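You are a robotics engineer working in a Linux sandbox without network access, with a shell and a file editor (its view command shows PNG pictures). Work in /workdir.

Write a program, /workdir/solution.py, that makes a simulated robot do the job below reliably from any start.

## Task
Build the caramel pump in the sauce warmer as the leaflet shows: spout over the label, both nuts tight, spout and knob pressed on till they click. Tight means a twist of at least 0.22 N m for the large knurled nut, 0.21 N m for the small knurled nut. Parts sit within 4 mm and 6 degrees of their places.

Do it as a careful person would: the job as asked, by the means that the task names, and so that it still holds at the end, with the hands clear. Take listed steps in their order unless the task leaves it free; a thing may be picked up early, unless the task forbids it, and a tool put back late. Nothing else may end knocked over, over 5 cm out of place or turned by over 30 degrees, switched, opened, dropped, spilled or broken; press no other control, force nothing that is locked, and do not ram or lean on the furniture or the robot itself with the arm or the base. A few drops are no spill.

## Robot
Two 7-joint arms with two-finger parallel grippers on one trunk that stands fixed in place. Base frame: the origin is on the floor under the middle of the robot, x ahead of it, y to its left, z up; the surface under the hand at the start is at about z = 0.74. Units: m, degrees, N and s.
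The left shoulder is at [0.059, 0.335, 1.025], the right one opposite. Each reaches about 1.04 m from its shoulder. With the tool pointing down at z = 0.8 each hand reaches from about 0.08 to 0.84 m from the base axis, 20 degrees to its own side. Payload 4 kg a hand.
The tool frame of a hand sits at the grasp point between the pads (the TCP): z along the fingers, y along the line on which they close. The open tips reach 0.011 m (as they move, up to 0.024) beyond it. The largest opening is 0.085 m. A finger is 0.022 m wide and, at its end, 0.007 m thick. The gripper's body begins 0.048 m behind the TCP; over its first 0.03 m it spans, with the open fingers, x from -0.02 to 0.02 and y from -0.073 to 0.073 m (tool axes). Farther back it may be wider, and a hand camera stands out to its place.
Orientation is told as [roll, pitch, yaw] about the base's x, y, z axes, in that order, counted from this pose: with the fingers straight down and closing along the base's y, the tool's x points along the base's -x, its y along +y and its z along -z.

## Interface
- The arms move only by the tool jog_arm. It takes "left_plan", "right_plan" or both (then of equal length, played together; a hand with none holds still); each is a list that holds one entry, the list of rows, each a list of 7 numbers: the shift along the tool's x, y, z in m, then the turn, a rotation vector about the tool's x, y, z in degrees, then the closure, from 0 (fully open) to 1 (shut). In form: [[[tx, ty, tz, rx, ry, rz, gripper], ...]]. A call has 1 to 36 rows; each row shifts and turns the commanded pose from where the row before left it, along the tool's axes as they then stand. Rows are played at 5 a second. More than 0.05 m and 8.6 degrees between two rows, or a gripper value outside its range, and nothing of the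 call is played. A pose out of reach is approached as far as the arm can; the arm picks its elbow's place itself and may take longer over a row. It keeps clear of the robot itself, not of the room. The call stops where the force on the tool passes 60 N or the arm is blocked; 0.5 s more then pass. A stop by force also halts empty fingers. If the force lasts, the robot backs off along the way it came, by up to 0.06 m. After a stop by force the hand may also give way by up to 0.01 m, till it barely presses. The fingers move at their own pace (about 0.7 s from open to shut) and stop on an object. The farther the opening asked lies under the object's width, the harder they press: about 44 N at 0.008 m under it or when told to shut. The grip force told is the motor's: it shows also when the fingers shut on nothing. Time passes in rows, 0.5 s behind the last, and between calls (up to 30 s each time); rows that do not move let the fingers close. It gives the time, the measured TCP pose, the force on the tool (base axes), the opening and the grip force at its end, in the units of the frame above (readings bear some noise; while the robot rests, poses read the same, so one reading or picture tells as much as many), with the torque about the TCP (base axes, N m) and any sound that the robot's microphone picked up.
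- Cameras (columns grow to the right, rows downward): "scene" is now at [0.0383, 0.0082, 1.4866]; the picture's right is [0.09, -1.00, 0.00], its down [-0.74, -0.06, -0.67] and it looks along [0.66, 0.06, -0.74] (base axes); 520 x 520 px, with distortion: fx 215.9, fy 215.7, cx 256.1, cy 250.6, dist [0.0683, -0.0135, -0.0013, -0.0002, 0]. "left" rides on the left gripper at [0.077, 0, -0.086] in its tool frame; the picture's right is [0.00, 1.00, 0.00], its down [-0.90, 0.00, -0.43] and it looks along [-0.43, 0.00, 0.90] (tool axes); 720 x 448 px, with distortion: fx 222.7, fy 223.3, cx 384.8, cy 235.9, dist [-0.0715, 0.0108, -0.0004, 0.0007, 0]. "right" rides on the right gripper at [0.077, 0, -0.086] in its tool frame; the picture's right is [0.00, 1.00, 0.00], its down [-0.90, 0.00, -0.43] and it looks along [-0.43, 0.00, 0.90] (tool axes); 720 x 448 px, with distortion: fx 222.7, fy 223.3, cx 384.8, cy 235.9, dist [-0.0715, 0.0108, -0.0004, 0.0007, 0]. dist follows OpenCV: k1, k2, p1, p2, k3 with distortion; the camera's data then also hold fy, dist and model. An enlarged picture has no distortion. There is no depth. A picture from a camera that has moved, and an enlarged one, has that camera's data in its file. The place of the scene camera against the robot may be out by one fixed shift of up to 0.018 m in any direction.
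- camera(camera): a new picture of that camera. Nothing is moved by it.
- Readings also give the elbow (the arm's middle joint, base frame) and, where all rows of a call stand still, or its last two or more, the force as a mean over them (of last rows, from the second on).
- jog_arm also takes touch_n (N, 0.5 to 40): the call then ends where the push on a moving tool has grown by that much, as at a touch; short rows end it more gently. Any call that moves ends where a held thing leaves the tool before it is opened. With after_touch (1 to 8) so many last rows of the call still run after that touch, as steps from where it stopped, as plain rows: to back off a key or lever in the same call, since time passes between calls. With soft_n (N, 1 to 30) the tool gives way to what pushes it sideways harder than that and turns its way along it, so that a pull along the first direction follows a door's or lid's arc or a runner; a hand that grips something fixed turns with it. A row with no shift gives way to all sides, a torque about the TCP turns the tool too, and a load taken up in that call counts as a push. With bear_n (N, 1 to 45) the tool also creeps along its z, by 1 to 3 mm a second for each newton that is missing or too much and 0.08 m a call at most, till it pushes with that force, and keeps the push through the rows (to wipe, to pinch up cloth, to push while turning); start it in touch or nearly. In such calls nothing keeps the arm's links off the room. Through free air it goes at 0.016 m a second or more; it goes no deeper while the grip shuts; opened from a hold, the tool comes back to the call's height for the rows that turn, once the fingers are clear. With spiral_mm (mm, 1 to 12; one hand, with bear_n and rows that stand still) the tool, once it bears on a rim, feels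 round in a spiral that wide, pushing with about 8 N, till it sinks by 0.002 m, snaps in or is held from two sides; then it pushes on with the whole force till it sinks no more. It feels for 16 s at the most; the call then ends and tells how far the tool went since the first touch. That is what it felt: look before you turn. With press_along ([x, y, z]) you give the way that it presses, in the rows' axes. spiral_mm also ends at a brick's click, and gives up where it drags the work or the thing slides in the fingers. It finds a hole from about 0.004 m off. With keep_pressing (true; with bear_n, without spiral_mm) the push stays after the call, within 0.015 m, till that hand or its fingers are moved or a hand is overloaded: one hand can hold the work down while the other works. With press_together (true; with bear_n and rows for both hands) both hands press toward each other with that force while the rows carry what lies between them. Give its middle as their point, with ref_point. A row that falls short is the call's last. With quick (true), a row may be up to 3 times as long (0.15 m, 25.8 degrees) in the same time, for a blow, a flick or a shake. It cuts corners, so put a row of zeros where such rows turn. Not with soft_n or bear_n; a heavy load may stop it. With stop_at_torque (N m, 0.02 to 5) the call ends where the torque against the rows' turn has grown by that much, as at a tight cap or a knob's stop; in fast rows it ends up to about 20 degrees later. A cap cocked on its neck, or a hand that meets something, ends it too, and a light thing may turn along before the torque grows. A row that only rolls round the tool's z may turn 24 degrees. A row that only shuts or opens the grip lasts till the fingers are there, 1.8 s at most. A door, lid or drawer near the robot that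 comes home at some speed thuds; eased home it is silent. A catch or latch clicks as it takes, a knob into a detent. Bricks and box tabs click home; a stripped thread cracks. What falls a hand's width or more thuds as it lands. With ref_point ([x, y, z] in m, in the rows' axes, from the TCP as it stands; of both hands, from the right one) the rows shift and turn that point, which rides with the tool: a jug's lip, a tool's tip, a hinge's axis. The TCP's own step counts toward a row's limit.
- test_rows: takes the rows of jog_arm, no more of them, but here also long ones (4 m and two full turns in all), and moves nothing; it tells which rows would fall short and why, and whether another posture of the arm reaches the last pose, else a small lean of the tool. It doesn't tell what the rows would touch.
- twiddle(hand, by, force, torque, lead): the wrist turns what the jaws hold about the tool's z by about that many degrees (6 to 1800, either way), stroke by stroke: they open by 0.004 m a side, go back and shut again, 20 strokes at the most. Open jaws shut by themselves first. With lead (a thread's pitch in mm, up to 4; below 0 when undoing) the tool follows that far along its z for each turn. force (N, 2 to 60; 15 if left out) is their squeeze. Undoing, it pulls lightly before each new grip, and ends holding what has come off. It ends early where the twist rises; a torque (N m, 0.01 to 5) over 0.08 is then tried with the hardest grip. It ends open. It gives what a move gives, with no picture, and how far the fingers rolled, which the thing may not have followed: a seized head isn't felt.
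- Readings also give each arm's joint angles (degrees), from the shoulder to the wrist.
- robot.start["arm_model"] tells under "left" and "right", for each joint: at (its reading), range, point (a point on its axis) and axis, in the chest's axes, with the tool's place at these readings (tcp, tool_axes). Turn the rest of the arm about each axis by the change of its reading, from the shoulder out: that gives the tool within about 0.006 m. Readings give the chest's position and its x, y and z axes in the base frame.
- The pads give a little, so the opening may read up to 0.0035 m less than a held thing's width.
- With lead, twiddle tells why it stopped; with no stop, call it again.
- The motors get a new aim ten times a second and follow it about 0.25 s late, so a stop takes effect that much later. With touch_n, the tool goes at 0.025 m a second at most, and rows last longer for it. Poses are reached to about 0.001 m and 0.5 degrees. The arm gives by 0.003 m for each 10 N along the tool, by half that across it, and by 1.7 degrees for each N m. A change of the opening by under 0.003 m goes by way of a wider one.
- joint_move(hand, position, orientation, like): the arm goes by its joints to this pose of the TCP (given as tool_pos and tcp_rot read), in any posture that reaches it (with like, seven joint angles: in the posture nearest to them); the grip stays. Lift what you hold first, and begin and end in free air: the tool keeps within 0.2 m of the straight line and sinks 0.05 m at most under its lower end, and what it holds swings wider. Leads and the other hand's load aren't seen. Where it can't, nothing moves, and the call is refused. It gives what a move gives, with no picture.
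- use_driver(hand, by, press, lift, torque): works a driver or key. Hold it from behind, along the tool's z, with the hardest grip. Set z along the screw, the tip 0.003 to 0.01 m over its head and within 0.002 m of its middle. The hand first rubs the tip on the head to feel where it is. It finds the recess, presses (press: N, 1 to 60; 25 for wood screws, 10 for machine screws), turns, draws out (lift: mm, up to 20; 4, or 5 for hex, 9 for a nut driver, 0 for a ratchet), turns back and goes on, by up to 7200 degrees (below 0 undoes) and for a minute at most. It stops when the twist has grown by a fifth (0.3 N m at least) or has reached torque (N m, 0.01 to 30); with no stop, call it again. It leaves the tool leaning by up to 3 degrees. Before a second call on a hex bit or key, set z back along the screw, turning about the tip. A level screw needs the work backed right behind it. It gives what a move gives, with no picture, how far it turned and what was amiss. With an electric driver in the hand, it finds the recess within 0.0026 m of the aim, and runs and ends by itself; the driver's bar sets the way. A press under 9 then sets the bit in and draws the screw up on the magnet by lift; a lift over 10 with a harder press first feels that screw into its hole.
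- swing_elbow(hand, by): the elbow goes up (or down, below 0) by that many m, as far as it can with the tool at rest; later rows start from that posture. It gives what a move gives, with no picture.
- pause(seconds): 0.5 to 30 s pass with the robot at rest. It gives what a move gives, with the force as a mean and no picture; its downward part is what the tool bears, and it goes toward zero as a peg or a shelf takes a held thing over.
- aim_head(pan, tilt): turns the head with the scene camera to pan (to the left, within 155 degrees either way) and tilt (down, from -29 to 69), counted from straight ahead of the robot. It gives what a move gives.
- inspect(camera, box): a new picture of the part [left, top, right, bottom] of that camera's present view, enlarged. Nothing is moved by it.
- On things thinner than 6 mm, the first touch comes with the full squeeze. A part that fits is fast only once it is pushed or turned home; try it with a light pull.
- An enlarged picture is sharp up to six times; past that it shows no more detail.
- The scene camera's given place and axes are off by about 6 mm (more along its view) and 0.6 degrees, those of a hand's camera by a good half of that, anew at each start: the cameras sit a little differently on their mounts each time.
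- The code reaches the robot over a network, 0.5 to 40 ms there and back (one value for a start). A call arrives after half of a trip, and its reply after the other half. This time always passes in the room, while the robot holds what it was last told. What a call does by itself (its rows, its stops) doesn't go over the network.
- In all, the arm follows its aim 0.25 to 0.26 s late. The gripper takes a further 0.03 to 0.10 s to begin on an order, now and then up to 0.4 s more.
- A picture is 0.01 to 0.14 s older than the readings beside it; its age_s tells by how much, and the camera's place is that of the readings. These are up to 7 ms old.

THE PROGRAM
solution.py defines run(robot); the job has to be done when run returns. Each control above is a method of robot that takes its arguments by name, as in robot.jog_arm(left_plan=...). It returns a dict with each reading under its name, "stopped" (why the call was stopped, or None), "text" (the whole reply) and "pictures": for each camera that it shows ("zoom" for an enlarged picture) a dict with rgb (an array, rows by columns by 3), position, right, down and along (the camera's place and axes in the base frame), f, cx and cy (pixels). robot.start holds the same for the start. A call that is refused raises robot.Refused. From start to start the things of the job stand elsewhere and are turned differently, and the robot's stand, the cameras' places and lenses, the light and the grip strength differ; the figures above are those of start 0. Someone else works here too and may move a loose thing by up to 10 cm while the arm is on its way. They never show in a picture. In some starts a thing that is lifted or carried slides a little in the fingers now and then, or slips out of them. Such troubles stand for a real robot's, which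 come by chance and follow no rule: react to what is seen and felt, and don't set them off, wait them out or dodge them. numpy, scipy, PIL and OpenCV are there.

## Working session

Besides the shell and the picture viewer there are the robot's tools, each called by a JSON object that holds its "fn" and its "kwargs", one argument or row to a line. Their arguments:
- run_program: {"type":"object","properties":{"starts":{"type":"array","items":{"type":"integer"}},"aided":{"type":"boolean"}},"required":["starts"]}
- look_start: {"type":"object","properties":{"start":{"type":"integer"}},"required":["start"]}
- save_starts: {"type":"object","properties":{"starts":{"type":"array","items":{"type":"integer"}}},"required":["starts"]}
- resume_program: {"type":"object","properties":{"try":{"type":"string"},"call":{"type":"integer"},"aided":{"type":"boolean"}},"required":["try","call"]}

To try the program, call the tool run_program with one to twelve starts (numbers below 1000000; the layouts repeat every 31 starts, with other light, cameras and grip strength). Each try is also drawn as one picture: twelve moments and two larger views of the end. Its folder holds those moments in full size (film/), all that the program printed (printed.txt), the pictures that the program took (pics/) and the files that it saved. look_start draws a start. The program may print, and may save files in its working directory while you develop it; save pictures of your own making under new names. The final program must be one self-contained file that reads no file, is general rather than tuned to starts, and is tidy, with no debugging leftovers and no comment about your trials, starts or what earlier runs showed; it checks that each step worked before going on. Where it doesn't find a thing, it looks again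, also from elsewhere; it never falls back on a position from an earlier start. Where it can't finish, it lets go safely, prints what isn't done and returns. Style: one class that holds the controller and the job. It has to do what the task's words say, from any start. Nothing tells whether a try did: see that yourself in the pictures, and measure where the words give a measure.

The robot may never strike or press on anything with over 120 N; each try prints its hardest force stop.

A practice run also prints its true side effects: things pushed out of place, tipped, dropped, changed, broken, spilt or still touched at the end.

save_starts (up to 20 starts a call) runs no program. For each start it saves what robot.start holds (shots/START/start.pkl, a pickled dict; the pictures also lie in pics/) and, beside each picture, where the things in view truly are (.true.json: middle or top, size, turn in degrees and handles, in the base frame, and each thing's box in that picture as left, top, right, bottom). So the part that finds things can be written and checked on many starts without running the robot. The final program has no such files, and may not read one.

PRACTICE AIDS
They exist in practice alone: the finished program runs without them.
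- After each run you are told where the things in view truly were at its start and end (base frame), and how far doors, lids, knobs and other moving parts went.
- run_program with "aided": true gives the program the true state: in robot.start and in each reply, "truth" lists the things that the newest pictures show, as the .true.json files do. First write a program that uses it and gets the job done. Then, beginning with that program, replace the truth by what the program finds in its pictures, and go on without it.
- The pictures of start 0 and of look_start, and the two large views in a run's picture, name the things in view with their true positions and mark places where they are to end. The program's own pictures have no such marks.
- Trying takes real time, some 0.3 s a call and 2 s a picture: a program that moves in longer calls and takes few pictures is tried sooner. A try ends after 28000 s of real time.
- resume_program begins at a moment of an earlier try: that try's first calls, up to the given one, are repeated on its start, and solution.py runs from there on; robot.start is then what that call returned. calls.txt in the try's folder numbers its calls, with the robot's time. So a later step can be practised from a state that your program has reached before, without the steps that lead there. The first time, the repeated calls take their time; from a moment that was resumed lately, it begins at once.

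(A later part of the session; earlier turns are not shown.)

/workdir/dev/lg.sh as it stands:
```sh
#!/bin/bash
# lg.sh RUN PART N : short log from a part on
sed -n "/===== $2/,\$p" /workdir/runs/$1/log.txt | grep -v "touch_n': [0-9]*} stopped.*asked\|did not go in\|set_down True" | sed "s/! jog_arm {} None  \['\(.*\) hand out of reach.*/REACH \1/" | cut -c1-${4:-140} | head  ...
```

{"fn": "run_program", "kwargs": {
  "starts": [200,202,204,205,207,208,209,211,212,213,214,216],
  "aided": true
}}

```text
start 200: the program ran to its end; ended at 1673 s after 725 calls; force stops 0; side effects: none; picture: runs/031_start200/film.png
truly, at the start (base frame, m): sauce well middle [0.394, -0.076, 0.787], turned -118.0 degrees; pump body middle [0.665, 0.231, 0.796], turned 166.0 degrees; large valve ball middle [0.657, -0.069, 0.761], turned 60.0 degrees; small valve ball middle [0.589, -0.231, 0.746], turned -99.0 degrees; pump spring middle [0.816, -0.297, 0.767], turned -176.0 degrees; pump plunger middle [0.789, -0.218, 0.784], turned -174.0 degrees; pump cover middle [0.487, 0.367, 0.745], turned -50.0 degrees; portion collar middle [0.429, -0.228, 0.746], turned -82.0 degrees; portion collar middle [0.753, -0.408, 0.746], turned -132.0 degrees; large knurled nut middle [0.859, -0.095, 0.749], turned -150.0 degrees; small knurled nut middle [0.593, -0.529, 0.749], turned -34.0 degrees; pump spout middle [0.692, -0.204, 0.749], turned -148.0 degrees; brown pump knob middle [0.641, -0.372, 0.752], turned 34.0 degrees; drying board middle [0.525, -0.325, 0.753], turned -90.0 degrees
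truly, at the end (base frame, m): sauce well middle [0.61, -0.06, 0.799], turned -91.0 degrees; pump body middle [0.61, -0.06, 0.812], turned -91.0 degrees; large valve ball middle [0.638, -0.06, 0.775], turned 99.0 degrees; small valve ball middle [0.574, -0.058, 0.772], turned -68.0 degrees; pump spring middle [0.638, -0.06, 0.813], turned -163.0 degrees; pump plunger middle [0.638, -0.06, 0.885], turned -174.0 degrees; pump cover middle [0.61, -0.059, 0.852], turned -91.0 degrees; portion collar middle [0.638, -0.06, 0.881], turned -80.0 degrees; portion collar middle [0.638, -0.061, 0.893], turned -90.0 degrees; large knurled nut middle [0.638, -0.06, 0.866], turned -91.0 degrees; small knurled nut middle [0.574, -0.059, 0.866], turned -38.0 degrees; pump spout middle [0.534, -0.059, 0.888], turned -90.0 degrees; brown pump knob middle [0.638, -0.06, 0.93], turned 48.0 degrees
review knob True [77. 75. 63. 49.] err[ 0.1 -1.1 -0. ] tilt 0.0/0 |body err[-0.1 -0.7  0.5] tilt 0.2/0 yaw2.5 |plunger err[-0.1 -1.1 -0.1] tilt 1.3/0
The pump is built.
725 1673s end cpu 259 124 pics

start 202: the program ran to its end; ended at 1633 s after 704 calls; force stops 0; side effects: none; picture: runs/031_start202/film.png
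truly, at the start (base frame, m): sauce well middle [0.475, 0.1, 0.787], turned -73.0 degrees; pump body middle [0.655, 0.12, 0.796], turned -107.0 degrees; large valve ball middle [0.449, -0.113, 0.749], turned -91.0 degrees; small valve ball middle [0.705, -0.204, 0.746], turned 103.0 degrees; pump spring middle [0.598, -0.425, 0.767], turned -107.0 degrees; pump plunger middle [0.542, -0.511, 0.784], turned -34.0 degrees; pump cover middle [0.522, 0.392, 0.745], turned 162.0 degrees; portion collar middle [0.731, -0.155, 0.746], turned 154.0 degrees; portion collar middle [0.729, 0.013, 0.746], turned 91.0 degrees; large knurled nut middle [0.354, -0.095, 0.749], turned 123.0 degrees; small knurled nut middle [0.418, -0.102, 0.749], turned 105.0 degrees; pump spout middle [0.753, -0.331, 0.749], turned 100.0 degrees; brown pump knob middle [0.616, -0.358, 0.752], turned 8.0 degrees; drying board middle [0.525, -0.325, 0.753], turned -90.0 degrees
truly, at the end (base frame, m): sauce well middle [0.609, -0.06, 0.799], turned -91.0 degrees; pump body middle [0.609, -0.06, 0.812], turned -91.0 degrees; large valve ball middle [0.637, -0.06, 0.775], turned -1.0 degrees; small valve ball middle [0.574, -0.06, 0.772], turned 164.0 degrees; pump spring middle [0.636, -0.061, 0.813], turned -54.0 degrees; pump plunger middle [0.637, -0.06, 0.885], turned 90.0 degrees; pump cover middle [0.609, -0.059, 0.852], turned -91.0 degrees; portion collar middle [0.637, -0.06, 0.881], turned -166.0 degrees; portion collar middle [0.637, -0.06, 0.893], turned 146.0 degrees; large knurled nut middle [0.637, -0.06, 0.866], turned 171.0 degrees; small knurled nut middle [0.573, -0.059, 0.866], turned -153.0 degrees; pump spout middle [0.534, -0.059, 0.888], turned -90.0 degrees; brown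 pump knob middle [0.637, -0.06, 0.93], turned 40.0 degrees; red tape gun middle [0.417, 0.895, 0.769], turned -70.0 degrees; drying board middle [0.525, -0.325, 0.753], turned -90.0 degrees
review knob True [76. 76. 64. 50.] err[-0.3  0.7 -0. ] tilt 0.0/0 |body err[-1.1  2.4  0.3] tilt 0.4/0 yaw1.2 |plunger err[-0.4  0.5 -0.1] tilt 0.9/0
The pump is built.
704 1633s end cpu 244 114 pics

start 204: the program ran to its end; ended at 1574 s after 689 calls; force stops 0; side effects: none; picture: runs/031_start204/film.png
truly, at the start (base frame, m): sauce well middle [0.538, 0.155, 0.787], turned -93.0 degrees; pump body middle [0.701, 0.213, 0.796], turned -64.0 degrees; large valve ball middle [0.526, 0.08, 0.749], turned 99.0 degrees; small valve ball middle [0.447, 0.01, 0.746], turned 156.0 degrees; pump spring middle [0.487, -0.438, 0.767], turned 13.0 degrees; pump plunger middle [0.456, -0.145, 0.784], turned 176.0 degrees; pump cover middle [0.5, 0.286, 0.745], turned 29.0 degrees; portion collar middle [0.69, -0.414, 0.746], turned 89.0 degrees; portion collar middle [0.703, -0.215, 0.746], turned 146.0 degrees; large knurled nut middle [0.467, -0.303, 0.749], turned 9.0 degrees; small knurled nut middle [0.873, -0.299, 0.749], turned -50.0 degrees; pump spout middle [0.741, -0.436, 0.749], turned 122.0 degrees; brown pump knob middle [0.786, -0.183, 0.752], turned 97.0 degrees; drying board middle [0.575, -0.275, 0.753], turned -90.0 degrees
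truly, at the end (base frame, m): sauce well middle [0.661, -0.01, 0.799], turned -89.0 degrees; pump body middle [0.661, -0.01, 0.812], turned -88.0 degrees; large valve ball middle [0.689, -0.008, 0.775], turned 77.0 degrees; small valve ball middle [0.625, -0.012, 0.772], turned 152.0 degrees; pump spring middle [0.69, -0.009, 0.813], turned 97.0 degrees; pump plunger middle [0.689, -0.009, 0.885], turned 153.0 degrees; pump cover middle [0.662, -0.01, 0.852], turned -88.0 degrees; portion collar middle [0.689, -0.009, 0.893], turned 86.0 degrees; portion collar middle [0.69, -0.009, 0.881], turned 132.0 degrees; large knurled nut middle [0.689, -0.009, 0.866], turned 106.0 degrees; small knurled nut middle [0.625, -0.011, 0.866], turned -176.0 degrees; pump spout middle [0.586, -0.011, 0.888], turned -90.0 degrees; brown pump knob middle [0.689, -0.009, 0.93], turned 111.0 degrees
eview knob True [79. 77. 64. 51.] err[ 1.  -0.7 -0. ] tilt 0.0/0 |body err[-0.2 -1.   0.1] tilt 0.1/0 yaw-2.0 |plunger err[ 1.3 -2.1 -0.1] tilt 0.3/0
The pump is built.
689 1574s end cpu 265 122 pics

start 205: the program ran to its end; ended at 1320 s after 580 calls; force stops 0; side effects: none; picture: runs/031_start205/film.png
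truly, at the start (base frame, m): sauce well middle [0.704, 0.107, 0.787], turned 46.0 degrees; pump body middle [0.551, 0.129, 0.796], turned -85.0 degrees; large valve ball middle [0.642, -0.388, 0.749], turned -66.0 degrees; small valve ball middle [0.601, -0.302, 0.754], turned -117.0 degrees; pump spring middle [0.494, -0.294, 0.752], turned -91.0 degrees; pump plunger middle [0.442, -0.2, 0.784], turned 132.0 degrees; pump cover middle [0.65, 0.31, 0.745], turned 134.0 degrees; portion collar middle [0.767, -0.381, 0.746], turned 68.0 degrees; portion collar middle [0.42, -0.136, 0.746], turned 69.0 degrees; large knurled nut middle [0.469, -0.022, 0.749], turned -109.0 degrees; small knurled nut middle [0.403, -0.306, 0.749], turned 175.0 degrees; pump spout middle [0.878, -0.267, 0.749], turned -129.0 degrees; brown pump knob middle [0.693, -0.244, 0.752], turned -140.0 degrees; drying board middle [0.568, -0.323, 0.753], turned -89.0 degrees
truly, at the end (base frame, m): sauce well middle [0.66, -0.06, 0.799], turned 89.0 degrees; pump body middle [0.66, -0.059, 0.812], turned -92.0 degrees; large valve ball middle [0.688, -0.059, 0.775], turned -39.0 degrees; small valve ball middle [0.623, -0.057, 0.772], turned -86.0 degrees; pump spring middle [0.688, -0.06, 0.813], turned -36.0 degrees; pump plunger middle [0.688, -0.06, 0.885], turned 81.0 degrees; pump cover middle [0.66, -0.06, 0.852], turned -92.0 degrees; portion collar middle [0.687, -0.059, 0.893], turned 114.0 degrees; portion collar middle [0.688, -0.059, 0.881], turned -13.0 degrees; large knurled nut middle [0.688, -0.06, 0.866], turned -172.0 degrees; small knurled nut middle [0.624, -0.058, 0.866], turned -178.0 degrees; pump spout middle [0.584, -0.058, 0.888], turned -90.0 degrees; brown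 pump knob middle [0.688, -0.059, 0.93], turned 155.0 degrees
4s review knob True [75. 75. 64. 49.] err[-0.2  0.1 -0. ] tilt 0.0/0 |body err[1.3 0.4 0.7] tilt 0.1/0 yaw2.7 |plunger err[-0.5  1.1 -0.1] tilt 1.7/0
The pump is built.
580 1320s end cpu 199 114 pics

start 207: the program ran to its end; ended at 1634 s after 689 calls; force stops 0; side effects: none; picture: runs/031_start207/film.png
truly, at the start (base frame, m): sauce well middle [0.612, 0.19, 0.787], turned -101.0 degrees; pump body middle [0.455, 0.253, 0.796], turned -5.0 degrees; large valve ball middle [0.629, -0.056, 0.749], turned 117.0 degrees; small valve ball middle [0.685, -0.329, 0.746], turned -171.0 degrees; pump spring middle [0.695, -0.159, 0.767], turned 178.0 degrees; pump plunger middle [0.681, -0.079, 0.784], turned 161.0 degrees; pump cover middle [0.625, 0.389, 0.745], turned -20.0 degrees; portion collar middle [0.435, -0.196, 0.746], turned -106.0 degrees; portion collar middle [0.678, -0.442, 0.746], turned 56.0 degrees; large knurled nut middle [0.444, -0.001, 0.749], turned 55.0 degrees; small knurled nut middle [0.622, -0.146, 0.749], turned -127.0 degrees; pump spout middle [0.59, -0.344, 0.749], turned 122.0 degrees; brown pump knob middle [0.74, -0.252, 0.752], turned -84.0 degrees; drying board middle [0.525, -0.225, 0.753], turned -90.0 degrees
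truly, at the end (base frame, m): sauce well middle [0.61, 0.04, 0.799], turned -89.0 degrees; pump body middle [0.61, 0.04, 0.812], turned -88.0 degrees; small valve ball middle [0.573, 0.038, 0.772], turned -135.0 degrees; pump spring middle [0.639, 0.041, 0.813], turned 162.0 degrees; pump plunger middle [0.637, 0.04, 0.885], turned 160.0 degrees; pump cover middle [0.61, 0.04, 0.852], turned -88.0 degrees; portion collar middle [0.637, 0.04, 0.881], turned -171.0 degrees; portion collar middle [0.637, 0.041, 0.893], turned 109.0 degrees; large knurled nut middle [0.638, 0.041, 0.866], turned 47.0 degrees; small knurled nut middle [0.574, 0.039, 0.866], turned -4.0 degrees; pump spout middle [0.534, 0.039, 0.888], turned -90.0 degrees; brown pump knob middle [0.637, 0.04, 0.93], turned -41.0 degrees
eview knob True [74. 65. 50. 40.] err[ 0.5  0.3 -0. ] tilt 0.0/0 |body err[-0.2 -0.9  0.2] tilt 0.0/0 yaw-1.5 |plunger err[ 0.6  0.3 -0. ] tilt 0.8/0
The pump is built.
689 1634s end cpu 259 139 pics

start 208: the program ran to its end; ended at 1388 s after 614 calls; force stops 0; side effects: none; picture: runs/031_start208/film.png
truly, at the start (base frame, m): sauce well middle [0.651, -0.026, 0.787], turned 10.0 degrees; pump body middle [0.459, 0.063, 0.796], turned 67.0 degrees; large valve ball middle [0.792, -0.239, 0.749], turned -53.0 degrees; small valve ball middle [0.426, -0.202, 0.746], turned 15.0 degrees; pump spring middle [0.518, -0.371, 0.752], turned 106.0 degrees; pump plunger middle [0.462, -0.123, 0.784], turned -5.0 degrees; pump cover middle [0.603, 0.147, 0.745], turned -143.0 degrees; portion collar middle [0.765, -0.508, 0.746], turned 28.0 degrees; portion collar middle [0.597, -0.496, 0.746], turned 88.0 degrees; large knurled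 nut middle [0.761, -0.222, 0.749], turned 116.0 degrees; small knurled nut middle [0.554, -0.61, 0.749], turned -55.0 degrees; pump spout middle [0.754, -0.306, 0.749], turned -80.0 degrees; brown pump knob middle [0.656, -0.341, 0.752], turned 11.0 degrees; drying board middle [0.464, -0.446, 0.753], turned -83.0 degrees; leaflet middle [0.838, 0.147, 0.873], turned -92.0 degrees
truly, at the end (base frame, m): sauce well middle [0.609, -0.16, 0.799], turned -91.0 degrees; pump body middle [0.609, -0.16, 0.812], turned -91.0 degrees; small valve ball middle [0.572, -0.16, 0.772], turned -42.0 degrees; pump spring middle [0.637, -0.161, 0.813], turned 157.0 degrees; pump plunger middle [0.636, -0.161, 0.885], turned -25.0 degrees; pump cover middle [0.609, -0.161, 0.852], turned -91.0 degrees; portion collar middle [0.636, -0.161, 0.893], turned 53.0 degrees; portion collar middle [0.636, -0.161, 0.881], turned 108.0 degrees; large knurled nut middle [0.637, -0.161, 0.866], turned 100.0 degrees; small knurled nut middle [0.573, -0.159, 0.866], turned -23.0 degrees; pump spout middle [0.533, -0.16, 0.888], turned -89.0 degrees; brown pump knob middle [0.636, -0.161, 0.93], turned -86.0 degrees; drying board middle [0.463, -0.446, 0.753], turned -82.0 degrees; red tape gun middle [0.418, 0.795, 0.769], turned -70.0 degrees
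review knob True [77. 74. 62. 48.] err[ 0.4 -0.6 -0. ] tilt 0.0/0 |body err[-0.8 -1.3  0.9] tilt 0.3/0 yaw0.3 |plunger err[ 0.3 -0.1 -0.1] tilt 1.8/0
The pump is built.
614 1388s end cpu 204 108 pics

start 209: the program ran to its end; ended at 1592 s after 723 calls; force stops 0; side effects: none; picture: runs/031_start209/film.png
truly, at the start (base frame, m): sauce well middle [0.555, 0.155, 0.787], turned -107.0 degrees; pump body middle [0.69, 0.355, 0.796], turned -24.0 degrees; large valve ball middle [0.51, 0.03, 0.749], turned 131.0 degrees; pump spring middle [0.677, -0.526, 0.767], turned 153.0 degrees; pump plunger middle [0.688, -0.273, 0.784], turned -173.0 degrees; pump cover middle [0.545, 0.37, 0.745], turned -156.0 degrees; portion collar middle [0.494, -0.054, 0.746], turned -90.0 degrees; portion collar middle [0.721, -0.118, 0.746], turned 41.0 degrees; large knurled nut middle [0.674, 0.138, 0.749], turned 136.0 degrees; small knurled nut middle [0.657, -0.348, 0.749], turned 106.0 degrees; pump spout middle [0.816, -0.446, 0.749], turned 117.0 degrees; brown pump knob middle [0.823, -0.168, 0.752], turned -159.0 degrees; drying board middle [0.575, -0.275, 0.753], turned -90.0 degrees
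truly, at the end (base frame, m): sauce well middle [0.659, -0.011, 0.799], turned 90.0 degrees; pump body middle [0.66, -0.011, 0.812], turned -89.0 degrees; large valve ball middle [0.687, -0.011, 0.775], turned 172.0 degrees; pump spring middle [0.689, -0.01, 0.813], turned -163.0 degrees; pump plunger middle [0.688, -0.011, 0.885], turned -141.0 degrees; pump cover middle [0.66, -0.011, 0.852], turned -89.0 degrees; portion collar middle [0.687, -0.011, 0.881], turned -135.0 degrees; portion collar middle [0.688, -0.011, 0.893], turned 6.0 degrees; large knurled nut middle [0.688, -0.011, 0.866], turned 110.0 degrees; small knurled nut middle [0.624, -0.012, 0.866], turned 128.0 degrees; pump spout middle [0.584, -0.012, 0.888], turned -90.0 degrees; brown pump knob middle [0.688, -0.011, 0.93], turned -48.0 degrees
eview knob True [75. 69. 55. 43.] err[-0.9  0.1 -0. ] tilt 0.0/0 |body err[-1.  -0.6  0.6] tilt 0.2/0 yaw-1.0 |plunger err[-0.9 -0.3 -0.1] tilt 1.0/0
The pump is built.
723 1592s end cpu 220 139 pics

start 211: the program ran to its end; ended at 1723 s after 746 calls; force stops 0; side effects: none; picture: runs/031_start211/film.png
truly, at the start (base frame, m): sauce well middle [0.52, 0.036, 0.787], turned 97.0 degrees; pump body middle [0.437, 0.195, 0.796], turned 8.0 degrees; large valve ball middle [0.7, 0.026, 0.749], turned -39.0 degrees; small valve ball middle [0.79, -0.375, 0.746], turned -81.0 degrees; pump spring middle [0.751, -0.07, 0.767], turned -78.0 degrees; pump plunger middle [0.623, -0.276, 0.784], turned -43.0 degrees; pump cover middle [0.671, 0.133, 0.745], turned 15.0 degrees; portion collar middle [0.616, -0.21, 0.746], turned -132.0 degrees; portion collar middle [0.695, -0.29, 0.746], turned -132.0 degrees; large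 knurled nut middle [0.432, -0.337, 0.749], turned 161.0 degrees; small knurled nut middle [0.771, -0.276, 0.749], turned -109.0 degrees; pump spout middle [0.479, -0.579, 0.749], turned -134.0 degrees; brown pump knob middle [0.824, -0.455, 0.752], turned -63.0 degrees; drying board middle [0.525, -0.375, 0.753], turned -90.0 degrees
truly, at the end (base frame, m): sauce well middle [0.609, -0.11, 0.799], turned 89.0 degrees; pump body middle [0.609, -0.11, 0.812], turned -91.0 degrees; large valve ball middle [0.637, -0.111, 0.775], turned -65.0 degrees; small valve ball middle [0.573, -0.11, 0.772], turned -29.0 degrees; pump spring middle [0.637, -0.11, 0.813], turned -79.0 degrees; pump plunger middle [0.637, -0.111, 0.885], turned -27.0 degrees; pump cover middle [0.609, -0.11, 0.852], turned -91.0 degrees; portion collar middle [0.637, -0.11, 0.881], turned 26.0 degrees; portion collar middle [0.637, -0.111, 0.893], turned -80.0 degrees; large knurled nut middle [0.637, -0.11, 0.866], turned 106.0 degrees; small knurled nut middle [0.573, -0.109, 0.866], turned -57.0 degrees; pump spout middle [0.533, -0.109, 0.888], turned -89.0 degrees; brown pump knob middle [0.637, -0.111, 0.93], turned -101.0 degrees; red tape gun middle [0.417, 0.845, 0.769], turned -70.0 degrees; drying board middle [0.525, -0.375, 0.753], turned -90.0 degrees
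review knob True [62. 58. 45. 36.] err[-0.4  0.3 -0. ] tilt 0.0/0 |body err[-0.1  0.2  0.7] tilt 0.1/0 yaw0.5 |plunger err[ 0.1  0.9 -0.2] tilt 1.6/0
The pump is built.
746 1723s end cpu 257 120 pics

start 212: the program ran to its end; ended at 1342 s after 571 calls; force stops 0; side effects: none; picture: runs/031_start212/film.png
truly, at the start (base frame, m): sauce well middle [0.671, 0.207, 0.787], turned -156.0 degrees; pump body middle [0.606, 0.333, 0.796], turned -73.0 degrees; large valve ball middle [0.437, -0.292, 0.749], turned 5.0 degrees; pump spring middle [0.637, -0.172, 0.767], turned -57.0 degrees; pump plunger middle [0.726, -0.032, 0.784], turned 6.0 degrees; pump cover middle [0.468, 0.179, 0.745], turned -3.0 degrees; portion collar middle [0.864, -0.272, 0.746], turned 171.0 degrees; portion collar middle [0.598, -0.483, 0.746], turned 115.0 degrees; large knurled nut middle [0.443, -0.07, 0.749], turned -136.0 degrees; small knurled nut middle [0.647, -0.041, 0.749], turned 162.0 degrees; pump spout middle [0.724, -0.357, 0.749], turned -86.0 degrees; brown pump knob middle [0.705, -0.231, 0.752], turned -169.0 degrees; drying board middle [0.525, -0.225, 0.753], turned -90.0 degrees; leaflet middle [0.86, 0.246, 0.873], turned -85.0 degrees
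truly, at the end (base frame, m): sauce well middle [0.609, 0.04, 0.799], turned -91.0 degrees; pump body middle [0.609, 0.041, 0.812], turned -91.0 degrees; large valve ball middle [0.637, 0.041, 0.775], turned -109.0 degrees; pump spring middle [0.637, 0.042, 0.813], turned -53.0 degrees; pump plunger middle [0.637, 0.041, 0.885], turned 46.0 degrees; pump cover middle [0.61, 0.042, 0.852], turned -91.0 degrees; portion collar middle [0.637, 0.041, 0.893], turned -160.0 degrees; portion collar middle [0.637, 0.041, 0.881], turned 155.0 degrees; large knurled nut middle [0.637, 0.041, 0.866], turned 148.0 degrees; small knurled nut middle [0.573, 0.042, 0.866], turned 86.0 degrees; pump spout middle [0.533, 0.041, 0.888], turned -89.0 degrees; brown pump knob middle [0.637, 0.041, 0.93], turned 62.0 degrees
review knob True [64. 57. 43. 35.] err[ 0.7 -0.2 -0. ] tilt 0.0/0 |body err[ 1.9 -0.1  0.5] tilt 0.0/0 yaw1.3 |plunger err[ 0.6  0.1 -0.1] tilt 1.1/0
The pump is built.
571 1342s end cpu 188 117 pics

start 213: the program ran to its end; ended at 1227 s after 517 calls; force stops 0; side effects: none; picture: runs/031_start213/film.png
truly, at the start (base frame, m): sauce well middle [0.608, -0.01, 0.787], turned -51.0 degrees; pump body middle [0.413, 0.199, 0.796], turned -122.0 degrees; large valve ball middle [0.831, -0.333, 0.749], turned -94.0 degrees; small valve ball middle [0.496, -0.176, 0.746], turned -61.0 degrees; pump spring middle [0.451, -0.527, 0.767], turned 152.0 degrees; pump plunger middle [0.406, -0.251, 0.784], turned -10.0 degrees; pump cover middle [0.657, 0.174, 0.745], turned -95.0 degrees; portion collar middle [0.492, -0.105, 0.746], turned 5.0 degrees; portion collar middle [0.826, -0.593, 0.746], turned 122.0 degrees; large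 knurled nut middle [0.663, -0.437, 0.749], turned -75.0 degrees; small knurled nut middle [0.705, -0.367, 0.749], turned -156.0 degrees; pump spout middle [0.577, -0.641, 0.749], turned -71.0 degrees; brown pump knob middle [0.462, -0.282, 0.752], turned -111.0 degrees; drying board middle [0.575, -0.425, 0.753], turned -90.0 degrees
truly, at the end (base frame, m): sauce well middle [0.661, -0.159, 0.799], turned -90.0 degrees; pump body middle [0.66, -0.159, 0.812], turned -89.0 degrees; small valve ball middle [0.624, -0.16, 0.772], turned -12.0 degrees; pump spring middle [0.687, -0.159, 0.813], turned 162.0 degrees; pump plunger middle [0.689, -0.158, 0.885], turned -12.0 degrees; pump cover middle [0.661, -0.158, 0.852], turned -89.0 degrees; portion collar middle [0.492, -0.105, 0.746], turned 5.0 degrees; portion collar middle [0.826, -0.593, 0.746], turned 122.0 degrees; large knurled nut middle [0.688, -0.158, 0.866], turned -52.0 degrees; small knurled nut middle [0.624, -0.159, 0.866], turned 62.0 degrees; pump spout middle [0.564, -0.555, 0.753], turned 123.0 degrees; brown pump knob middle [0.462, -0.282, 0.752], turned -111.0 degrees; red tape gun middle [0.468, 0.795, 0.769], turned -70.0 degrees; drying board middle [0.575, -0.425, 0.753], turned -90.0 degrees
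[ 550.2 -514.4  783.5] gap 0
The spout slipped out of the fingers.
Stopped, as the spout would not go into its place. Not done: spout, first collar, second collar, knob.
517 1227s end cpu 216 95 pics

start 214: the program ran to its end; ended at 2409 s after 1082 calls; force stops 0; side effects: none; picture: runs/031_start214/film.png
truly, at the start (base frame, m): sauce well middle [0.624, 0.182, 0.787], turned -65.0 degrees; pump body middle [0.653, 0.37, 0.796], turned -55.0 degrees; large valve ball middle [0.766, -0.238, 0.749], turned -88.0 degrees; small valve ball middle [0.618, -0.295, 0.746], turned -118.0 degrees; pump spring middle [0.424, 0.022, 0.767], turned -158.0 degrees; pump plunger middle [0.725, -0.064, 0.784], turned 93.0 degrees; pump cover middle [0.385, 0.164, 0.745], turned 56.0 degrees; portion collar middle [0.813, -0.012, 0.746], turned -99.0 degrees; portion collar middle [0.752, -0.148, 0.746], turned -94.0 degrees; large knurled nut middle [0.655, -0.086, 0.749], turned 36.0 degrees; small knurled nut middle [0.337, -0.116, 0.749], turned 36.0 degrees; pump spout middle [0.702, -0.282, 0.749], turned 143.0 degrees; brown pump knob middle [0.489, -0.013, 0.752], turned 55.0 degrees; drying board middle [0.525, -0.225, 0.753], turned -90.0 degrees
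truly, at the end (base frame, m): sauce well middle [0.61, 0.04, 0.799], turned -91.0 degrees; pump body middle [0.61, 0.04, 0.812], turned -91.0 degrees; large valve ball middle [0.638, 0.04, 0.775], turned -28.0 degrees; small valve ball middle [0.574, 0.04, 0.772], turned -78.0 degrees; pump spring middle [0.639, 0.04, 0.813], turned 127.0 degrees; pump cover middle [0.61, 0.039, 0.852], turned -90.0 degrees; portion collar middle [0.637, 0.04, 0.893], turned -104.0 degrees; large knurled nut middle [0.638, 0.04, 0.866], turned -23.0 degrees; small knurled nut middle [0.574, 0.04, 0.866], turned 8.0 degrees; pump spout middle [0.534, 0.04, 0.888], turned -89.0 degrees; brown pump knob middle [0.48, 0.259, 0.759], turned 180.0 degrees
hand): the force on the tool changed by as much as was asked; the c   follow
1081 2405s set_down True
Stopped, as the knob would not go into its place. Not done: knob.
1082 2409s end cpu 428 182 pics

start 216: the program ran to its end; ended at 2057 s after 912 calls; force stops 0; side effects: none; picture: runs/031_start216/film.png
truly, at the start (base frame, m): sauce well middle [0.536, 0.11, 0.787], turned 9.0 degrees; pump body middle [0.59, 0.244, 0.796], turned 87.0 degrees; large valve ball middle [0.492, -0.024, 0.749], turned 21.0 degrees; small valve ball middle [0.537, -0.167, 0.746], turned 74.0 degrees; pump spring middle [0.394, -0.4, 0.752], turned -59.0 degrees; pump plunger middle [0.919, -0.241, 0.784], turned -30.0 degrees; pump cover middle [0.559, 0.346, 0.745], turned -121.0 degrees; portion collar middle [0.753, -0.369, 0.746], turned 2.0 degrees; portion collar middle [0.659, -0.157, 0.746], turned -178.0 degrees; large knurled nut middle [0.653, 0.054, 0.749], turned -149.0 degrees; small knurled nut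 middle [0.551, -0.471, 0.749], turned 167.0 degrees; pump spout middle [0.801, -0.245, 0.749], turned -28.0 degrees; brown pump knob middle [0.768, -0.115, 0.752], turned 63.0 degrees; drying board middle [0.406, -0.288, 0.753], turned -62.0 degrees; leaflet middle [0.83, 0.151, 0.873], turned -89.0 degrees
truly, at the end (base frame, m): sauce well middle [0.61, -0.06, 0.799], turned 89.0 degrees; pump body middle [0.61, -0.06, 0.812], turned -92.0 degrees; large valve ball middle [0.637, -0.061, 0.775], turned 46.0 degrees; pump plunger middle [0.638, -0.061, 0.885], turned 14.0 degrees; pump cover middle [0.609, -0.059, 0.852], turned -92.0 degrees; portion collar middle [0.638, -0.061, 0.893], turned 48.0 degrees; portion collar middle [0.638, -0.061, 0.881], turned -74.0 degrees; large knurled nut middle [0.638, -0.061, 0.866], turned 173.0 degrees; small knurled nut middle [0.574, -0.059, 0.866], turned 74.0 degrees; pump spout middle [0.534, -0.059, 0.888], turned -90.0 degrees; brown pump knob middle [0.638, -0.061, 0.93], turned -86.0 degrees; drying board middle [0.406, -0.288, 0.753], turned -62.0 degrees
review knob True [78. 76. 64. 50.] err[ 0.1 -0.2 -0. ] tilt 0.0/0 |body err[-0.2 -1.5  0.6] tilt 0.1/0 yaw2.3 |plunger err[ 0.2 -0.9 -0.1] tilt 0.7/0
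The pump is built.
912 2057s end cpu 396 166 pics
```

```bash
cd /workdir; dev/lg.sh 031_start213 spout 60 170; echo; dev/lg.sh 031_start214 knob 70 170
```

```text
436 1037s ===== spout cpu 131
438 1044s study spout True 0.55 v1 moved 0 err[-1.  -0.9  0.1] tilt 97.0/97
438 1044s plan spout right relay [ 365.8 -174.2  753.2] tilt 1>0 pad [-26.    0.   56.2] 14s
439 1060s   REACH right
440 1061s   REACH right
440 1061s   travel failed pick right [ 554.3 -623.4  796.5] [-31.  50.   0.  77.  -1.  52.  51.] [-175.3, -66.0, -90.0, 84.0, -71.7, 87.7, 71.3]
440 1061s pick spout False gap 20.8 
442 1063s study spout True 0.51 v1 moved 1 err[-1.9 -1.2  0.1] tilt 97.0/97
442 1063s plan spout right relay [375.8   4.2 753.2] tilt 1>0 pad [-26.    0.   56.2] 3s
443 1070s   REACH right
444 1072s   REACH right
444 1072s   travel failed pick right [ 553.3 -623.7  796.4] [ -31.   50.    0.   78.   -1.   52. -129.] [-175.3, -66.5, -89.5, 83.3, -71.6, 88.3, -12.9]
444 1072s pick spout False gap 20.8 
446 1075s study spout True 0.50 v1 moved 0 err[-2.2 -1.3  0.1] tilt 97.0/97
446 1075s plan spout right relay [ 365.8 -174.2  753.2] tilt 1>0 pad [-38.    0.   56.2] 3s
447 1080s   REACH right
448 1081s   REACH right
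448 1081s   travel failed pick right [ 569.  -618.2  795.7] [-30.  51.   0.  75.  -1.  53.  50.] [-175.2, -71.4, -82.8, 82.1, -77.6, 94.6, 73.6]
448 1081s pick spout False gap 20.7 
450 1083s study spout True 0.49 v1 moved 0 err[-2.4 -1.4  0. ] tilt 96.9/97
450 1083s plan spout right relay [375.8   4.2 753.2] tilt 1>0 pad [-38.    0.   56.2] 3s
451 1089s   REACH right
452 1090s   REACH right
452 1090s   travel failed pick right [ 568.8 -618.3  796.7] [ -30.   51.    0.   75.   -1.   54. -130.] [-175.3, -66.2, -90.1, 83.2, -72.2, 87.8, -6.0]
452 1090s pick spout False gap 20.7 
454 1093s study spout True 0.50 v1 moved 0 err[-2.1 -1.6 -0. ] tilt 96.9/97
454 1093s plan spout right relay [ 374.2 -174.2  753.2] tilt 9>10 pad [-82.    0.   41.7] 3s
The spout cannot be taken where it lies.
454 1093s drag spout right [ 563.9 -620.3  777.3] tilt 0 [-34.6 -20.    0. ]
455 1101s   REACH right
456 1102s   REACH right
456 1102s   travel failed drag right [ 563.9 -620.3  807.3] [-30.  50.   0.  74.   0.  55.  -0.] [-175.4, -69.0, -85.8, 83.3, -74.8, 91.6, 49.7]
459 1105s study spout True 0.53 v1 moved 1 err[-1.4 -1.   0.3] tilt 96.8/97
459 1105s plan spout right relay [ 365.8 -174.2  753.2] tilt 0>0 pad [-26.    0.   56.2] 3s
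460 1111s   REACH right
461 1112s   REACH right
461 1112s   travel failed pick right [ 554.3 -623.5  795.9] [-31.  50.   0.  77.  -0.  53.  50.] [-175.4, -68.7, -86.3, 83.4, -74.5, 91.2, 71.2]
461 1112s pick spout False gap 21.1 
463 1114s study spout True 0.50 v1 moved 1 err[-2.3 -1.5  0.2] tilt 96.9/97
463 1114s plan spout right relay [ 374.2 -174.2  753.2] tilt 9>10 pad [-82.    0.   41.7] 3s
464 1119s   REACH right
465 1120s   REACH right
465 1120s   travel failed pick right [ 618.9 -621.6  798.3] [-27.  65.   0.  43.   1.  81. -13.] [-175.3, -69.1, -86.7, 80.7, -73.9, 91.0, 43.8]
465 1120s pick spout False gap 21.1 
467 1121s study spout True 0.54 v1 moved 2 err[-0.8 -0.9  0.3] tilt 96.7/97
467 1121s plan spout right relay [ 365.8 -174.2  753.2] tilt 0>0 pad [-52.    0.   56.2] 3s
468 1127s   REACH right
469 1128s   REACH right
469 1128s   travel failed pick right [ 584.1 -613.1  796. ] [-29.  53.   0.  71.  -0.  56.  48.] [-175.6, -67.1, -89.8, 80.4, -72.2, 89.5, 69.2]
469 1128s pick spout False gap 21.1 
471 1130s study spout True 0.54 v1 moved 1 err[-1.1 -1.4  0.2] tilt 96.8/97
471 1130s plan spout right relay [ 374.2 -174.2  753.2] tilt 8>8 pad [0. 0. 7.] 3s
472 1135s   REACH right
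473 1136s   REACH right
473 1136s   travel failed pick right [ 550.1 -690.   801. ] [-39.  59.   0.  57.  -5.  71. -30.] [-175.4, -66.8, -87.4, 88.2, -75.4, 87.6, 48.4]
473 1136s pick spout False gap 23.1 
475 1137s study spout True 0.49 v1 moved 1 err[-2.1 -1.6  0.1] tilt 96.8/97
475 1137s plan spout right relay [375.8   4.2 753.2] tilt 1>0 pad [-26.    0.   56.2] 3s
The spout cannot be taken where it lies.
475 1137s drag spout right [ 563.9 -620.3  777.3] tilt 0 [-34.6 -20.    0. ]

795 1754s ===== knob cpu 302
799 1763s study knob True 0.88 v1 moved 1 err[-0.6 -0.3  0.1] tilt 180.0/180
799 1763s plan knob right relay [ 390. -238.  759.] tilt 45>47 pad [ 0.  0. 12.] 7s
811 1794s pick knob True gap 37.2 
812 1798s   REACH right
813 1798s   REACH right
813 1798s   travel failed set_down right [ 393.7 -236.2  797.9] [  39.   53.    0.   96.   27.   74. -140.] [175.4, -85.1, 95.6, 95.7, 68.8, 117.7, -174.5]
813 1798s set_down False
820 1814s study knob True 0.91 v1 moved 1 err[ 0.3 -1.2  0.1] tilt 180.0/180
820 1814s plan knob right relay [ 390. -238.  759.] tilt 45>45 pad [ 0.  0. 12.] 5s
829 1832s pick knob True gap 37.5 
830 1836s   REACH right
831 1838s   REACH right
831 1838s   travel failed set_down right [ 390.  -235.2  793. ] [ 44.  50.   0. 105.  35.  64.  20.] [175.2, -86.3, 91.6, 105.4, 75.2, 117.4, -8.6]
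831 1838s set_down False
838 1852s study knob True 0.89 v1 moved 1 err[ 0.1 -1.3  0.1] tilt 180.0/180
838 1852s plan knob right relay [ 398.5 -258.5  759. ] tilt 30>61 pad [ 0.  0. 12.] 10s
849 1876s pick knob True gap 38.0 
856 1895s study knob True 0.57 v1 moved 2 err[-0.2 -1.1 -0. ] tilt 90.0/90
856 1895s plan knob right relay [480.  250.  740.1] tilt 52>40 pad [ 0.  0. 12.] 5s
857 1905s   REACH right
858 1906s   REACH right
858 1906s   travel failed pick right [ 366.1 -214.1  794.1] [ 61.  50.   0. 121.  55.  57.  29.] [175.3, -53.4, 96.0, 128.0, 66.6, 97.5, -19.0]
858 1906s pick knob False gap 46.1 
860 1911s study knob True 0.55 v1 moved 0 err[-0.2 -0.9 -0. ] tilt 89.4/90
860 1911s plan knob right relay [ 381.5 -258.5  759. ] tilt 21>15 pad [ 0.  0. 12.] 9s
870 1934s pick knob True gap 38.0 
877 1946s study knob True 0.49 v1 moved 3 err[-1.7 -1.2  0. ] tilt 90.2/90
877 1946s plan knob right relay [ 381.5 -248.5  759. ] tilt 15>15 pad [ 0.  0. 12.] 5s
886 1968s pick knob True gap 37.9 
893 1982s study knob True 0.47 v1 moved 2 err[ 1.9  1.5 -0. ] tilt 90.0/90
893 1982s plan knob left relay [ 380.  -250.   740.1] tilt 40>50 pad [ 0.  0. 12.] 5s
907 2011s pick knob True gap 37.2 
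916 2035s study knob True 0.75 v1 moved 1 err[-0.5 -0.4  0.1] tilt 180.0/180
916 2035s plan knob right relay [ 380. -262.  759.] tilt 45>47 pad [ 0.  0. 12.] 6s
926 2053s pick knob True gap 37.3 
933 2069s study knob True 0.55 v1 moved 3 err[ 0.4 -1.9  0. ] tilt 90.0/90
933 2069s plan knob right relay [480.  250.  740.1] tilt 50>40 pad [ 0.  0. 12.] 6s
941 2089s pick knob True gap 37.5 
942 2096s   REACH right
943 2096s   REACH right
943 2096s   travel failed set_down right [486.  239.5 792.3] [ 37.  67.   0.  53. -46.  63. 106.] [175.4, -75.4, 91.8, 79.9, 47.3, 59.3, 11.8]
943 2096s set_down False
950 2114s study knob True 0.54 v1 moved 0 err[-0.3 -2.1  0. ] tilt 90.1/90
950 2114s plan knob right relay [ 371.5 -248.5  759. ] tilt 15>15 pad [ 0.  0. 12.] 8s
958 2135s pick knob True gap 38.1 
965 2148s study knob True 0.46 v1 moved 2 err[1.9 0.8 0. ] tilt 90.1/90
965 2148s plan knob left relay [ 370.  -250.   740.1] tilt 40>50 pad [ 0.  0. 12.] 3s
979 2177s pick knob True gap 37.2 
988 2201s study knob True 0.76 v1 moved 1 err[-0.5 -1.   0.1] tilt 180.0/180
988 2201s plan knob right relay [ 370. -262.  759.] tilt 45>47 pad [ 0.  0. 12.] 4s
999 2219s pick knob True gap 37.9 
1006 2234s study knob True 0.56 v1 moved 3 err[ 0.1 -3.   0. ] tilt 90.1/90
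1006 2234s plan knob right relay [380.    0.  740.1] tilt 50>40 pad [ 0.  0. 12.] 5s
1018 2258s pick knob True gap 37.5 
1026 2277s study knob True 0.87 v1 moved 2 err[ 0.3 -1.4  0.1] tilt 180.0/180
1026 2277s plan knob right relay [371.5   8.5 759. ] tilt 45>47 pad [ 0.  0. 12.] 11s
1037 2304s pick knob True gap 36.9 
1038 2307s   REACH right
1039 2308s   REACH right
1039 2308s   travel failed set_down right [371.9  13.2 797.7] [  70.   59.    0.   78.   35.   79. -127.] [175.3, -77.0, 93.8, 105.3, 62.2, 83.0, -132.5]
1039 2308s set_down False
1046 2321s study knob True 0.90 v1 moved 1 err[ 0.4 -0.6  0.1] tilt 180.0/180
1046 2321s plan knob left relay [480. 262. 759.] tilt 30>61 pad [ 0.  0. 12.] 10s
1060 2356s pick knob True gap 37.7 
1067 2372s study knob True 0.55 v1 moved 2 err[-0.7 -1.3  0. ] tilt 90.0/90
1067 2372s plan knob left relay [480. 248. 759.] tilt 0>0 pad [ 0.  0. 12.] 8s
1076 2394s pick knob True gap 37.4 
Stopped, as the knob would not go into its place. Not done: knob.
1082 2409s end cpu 428 182 pics
```

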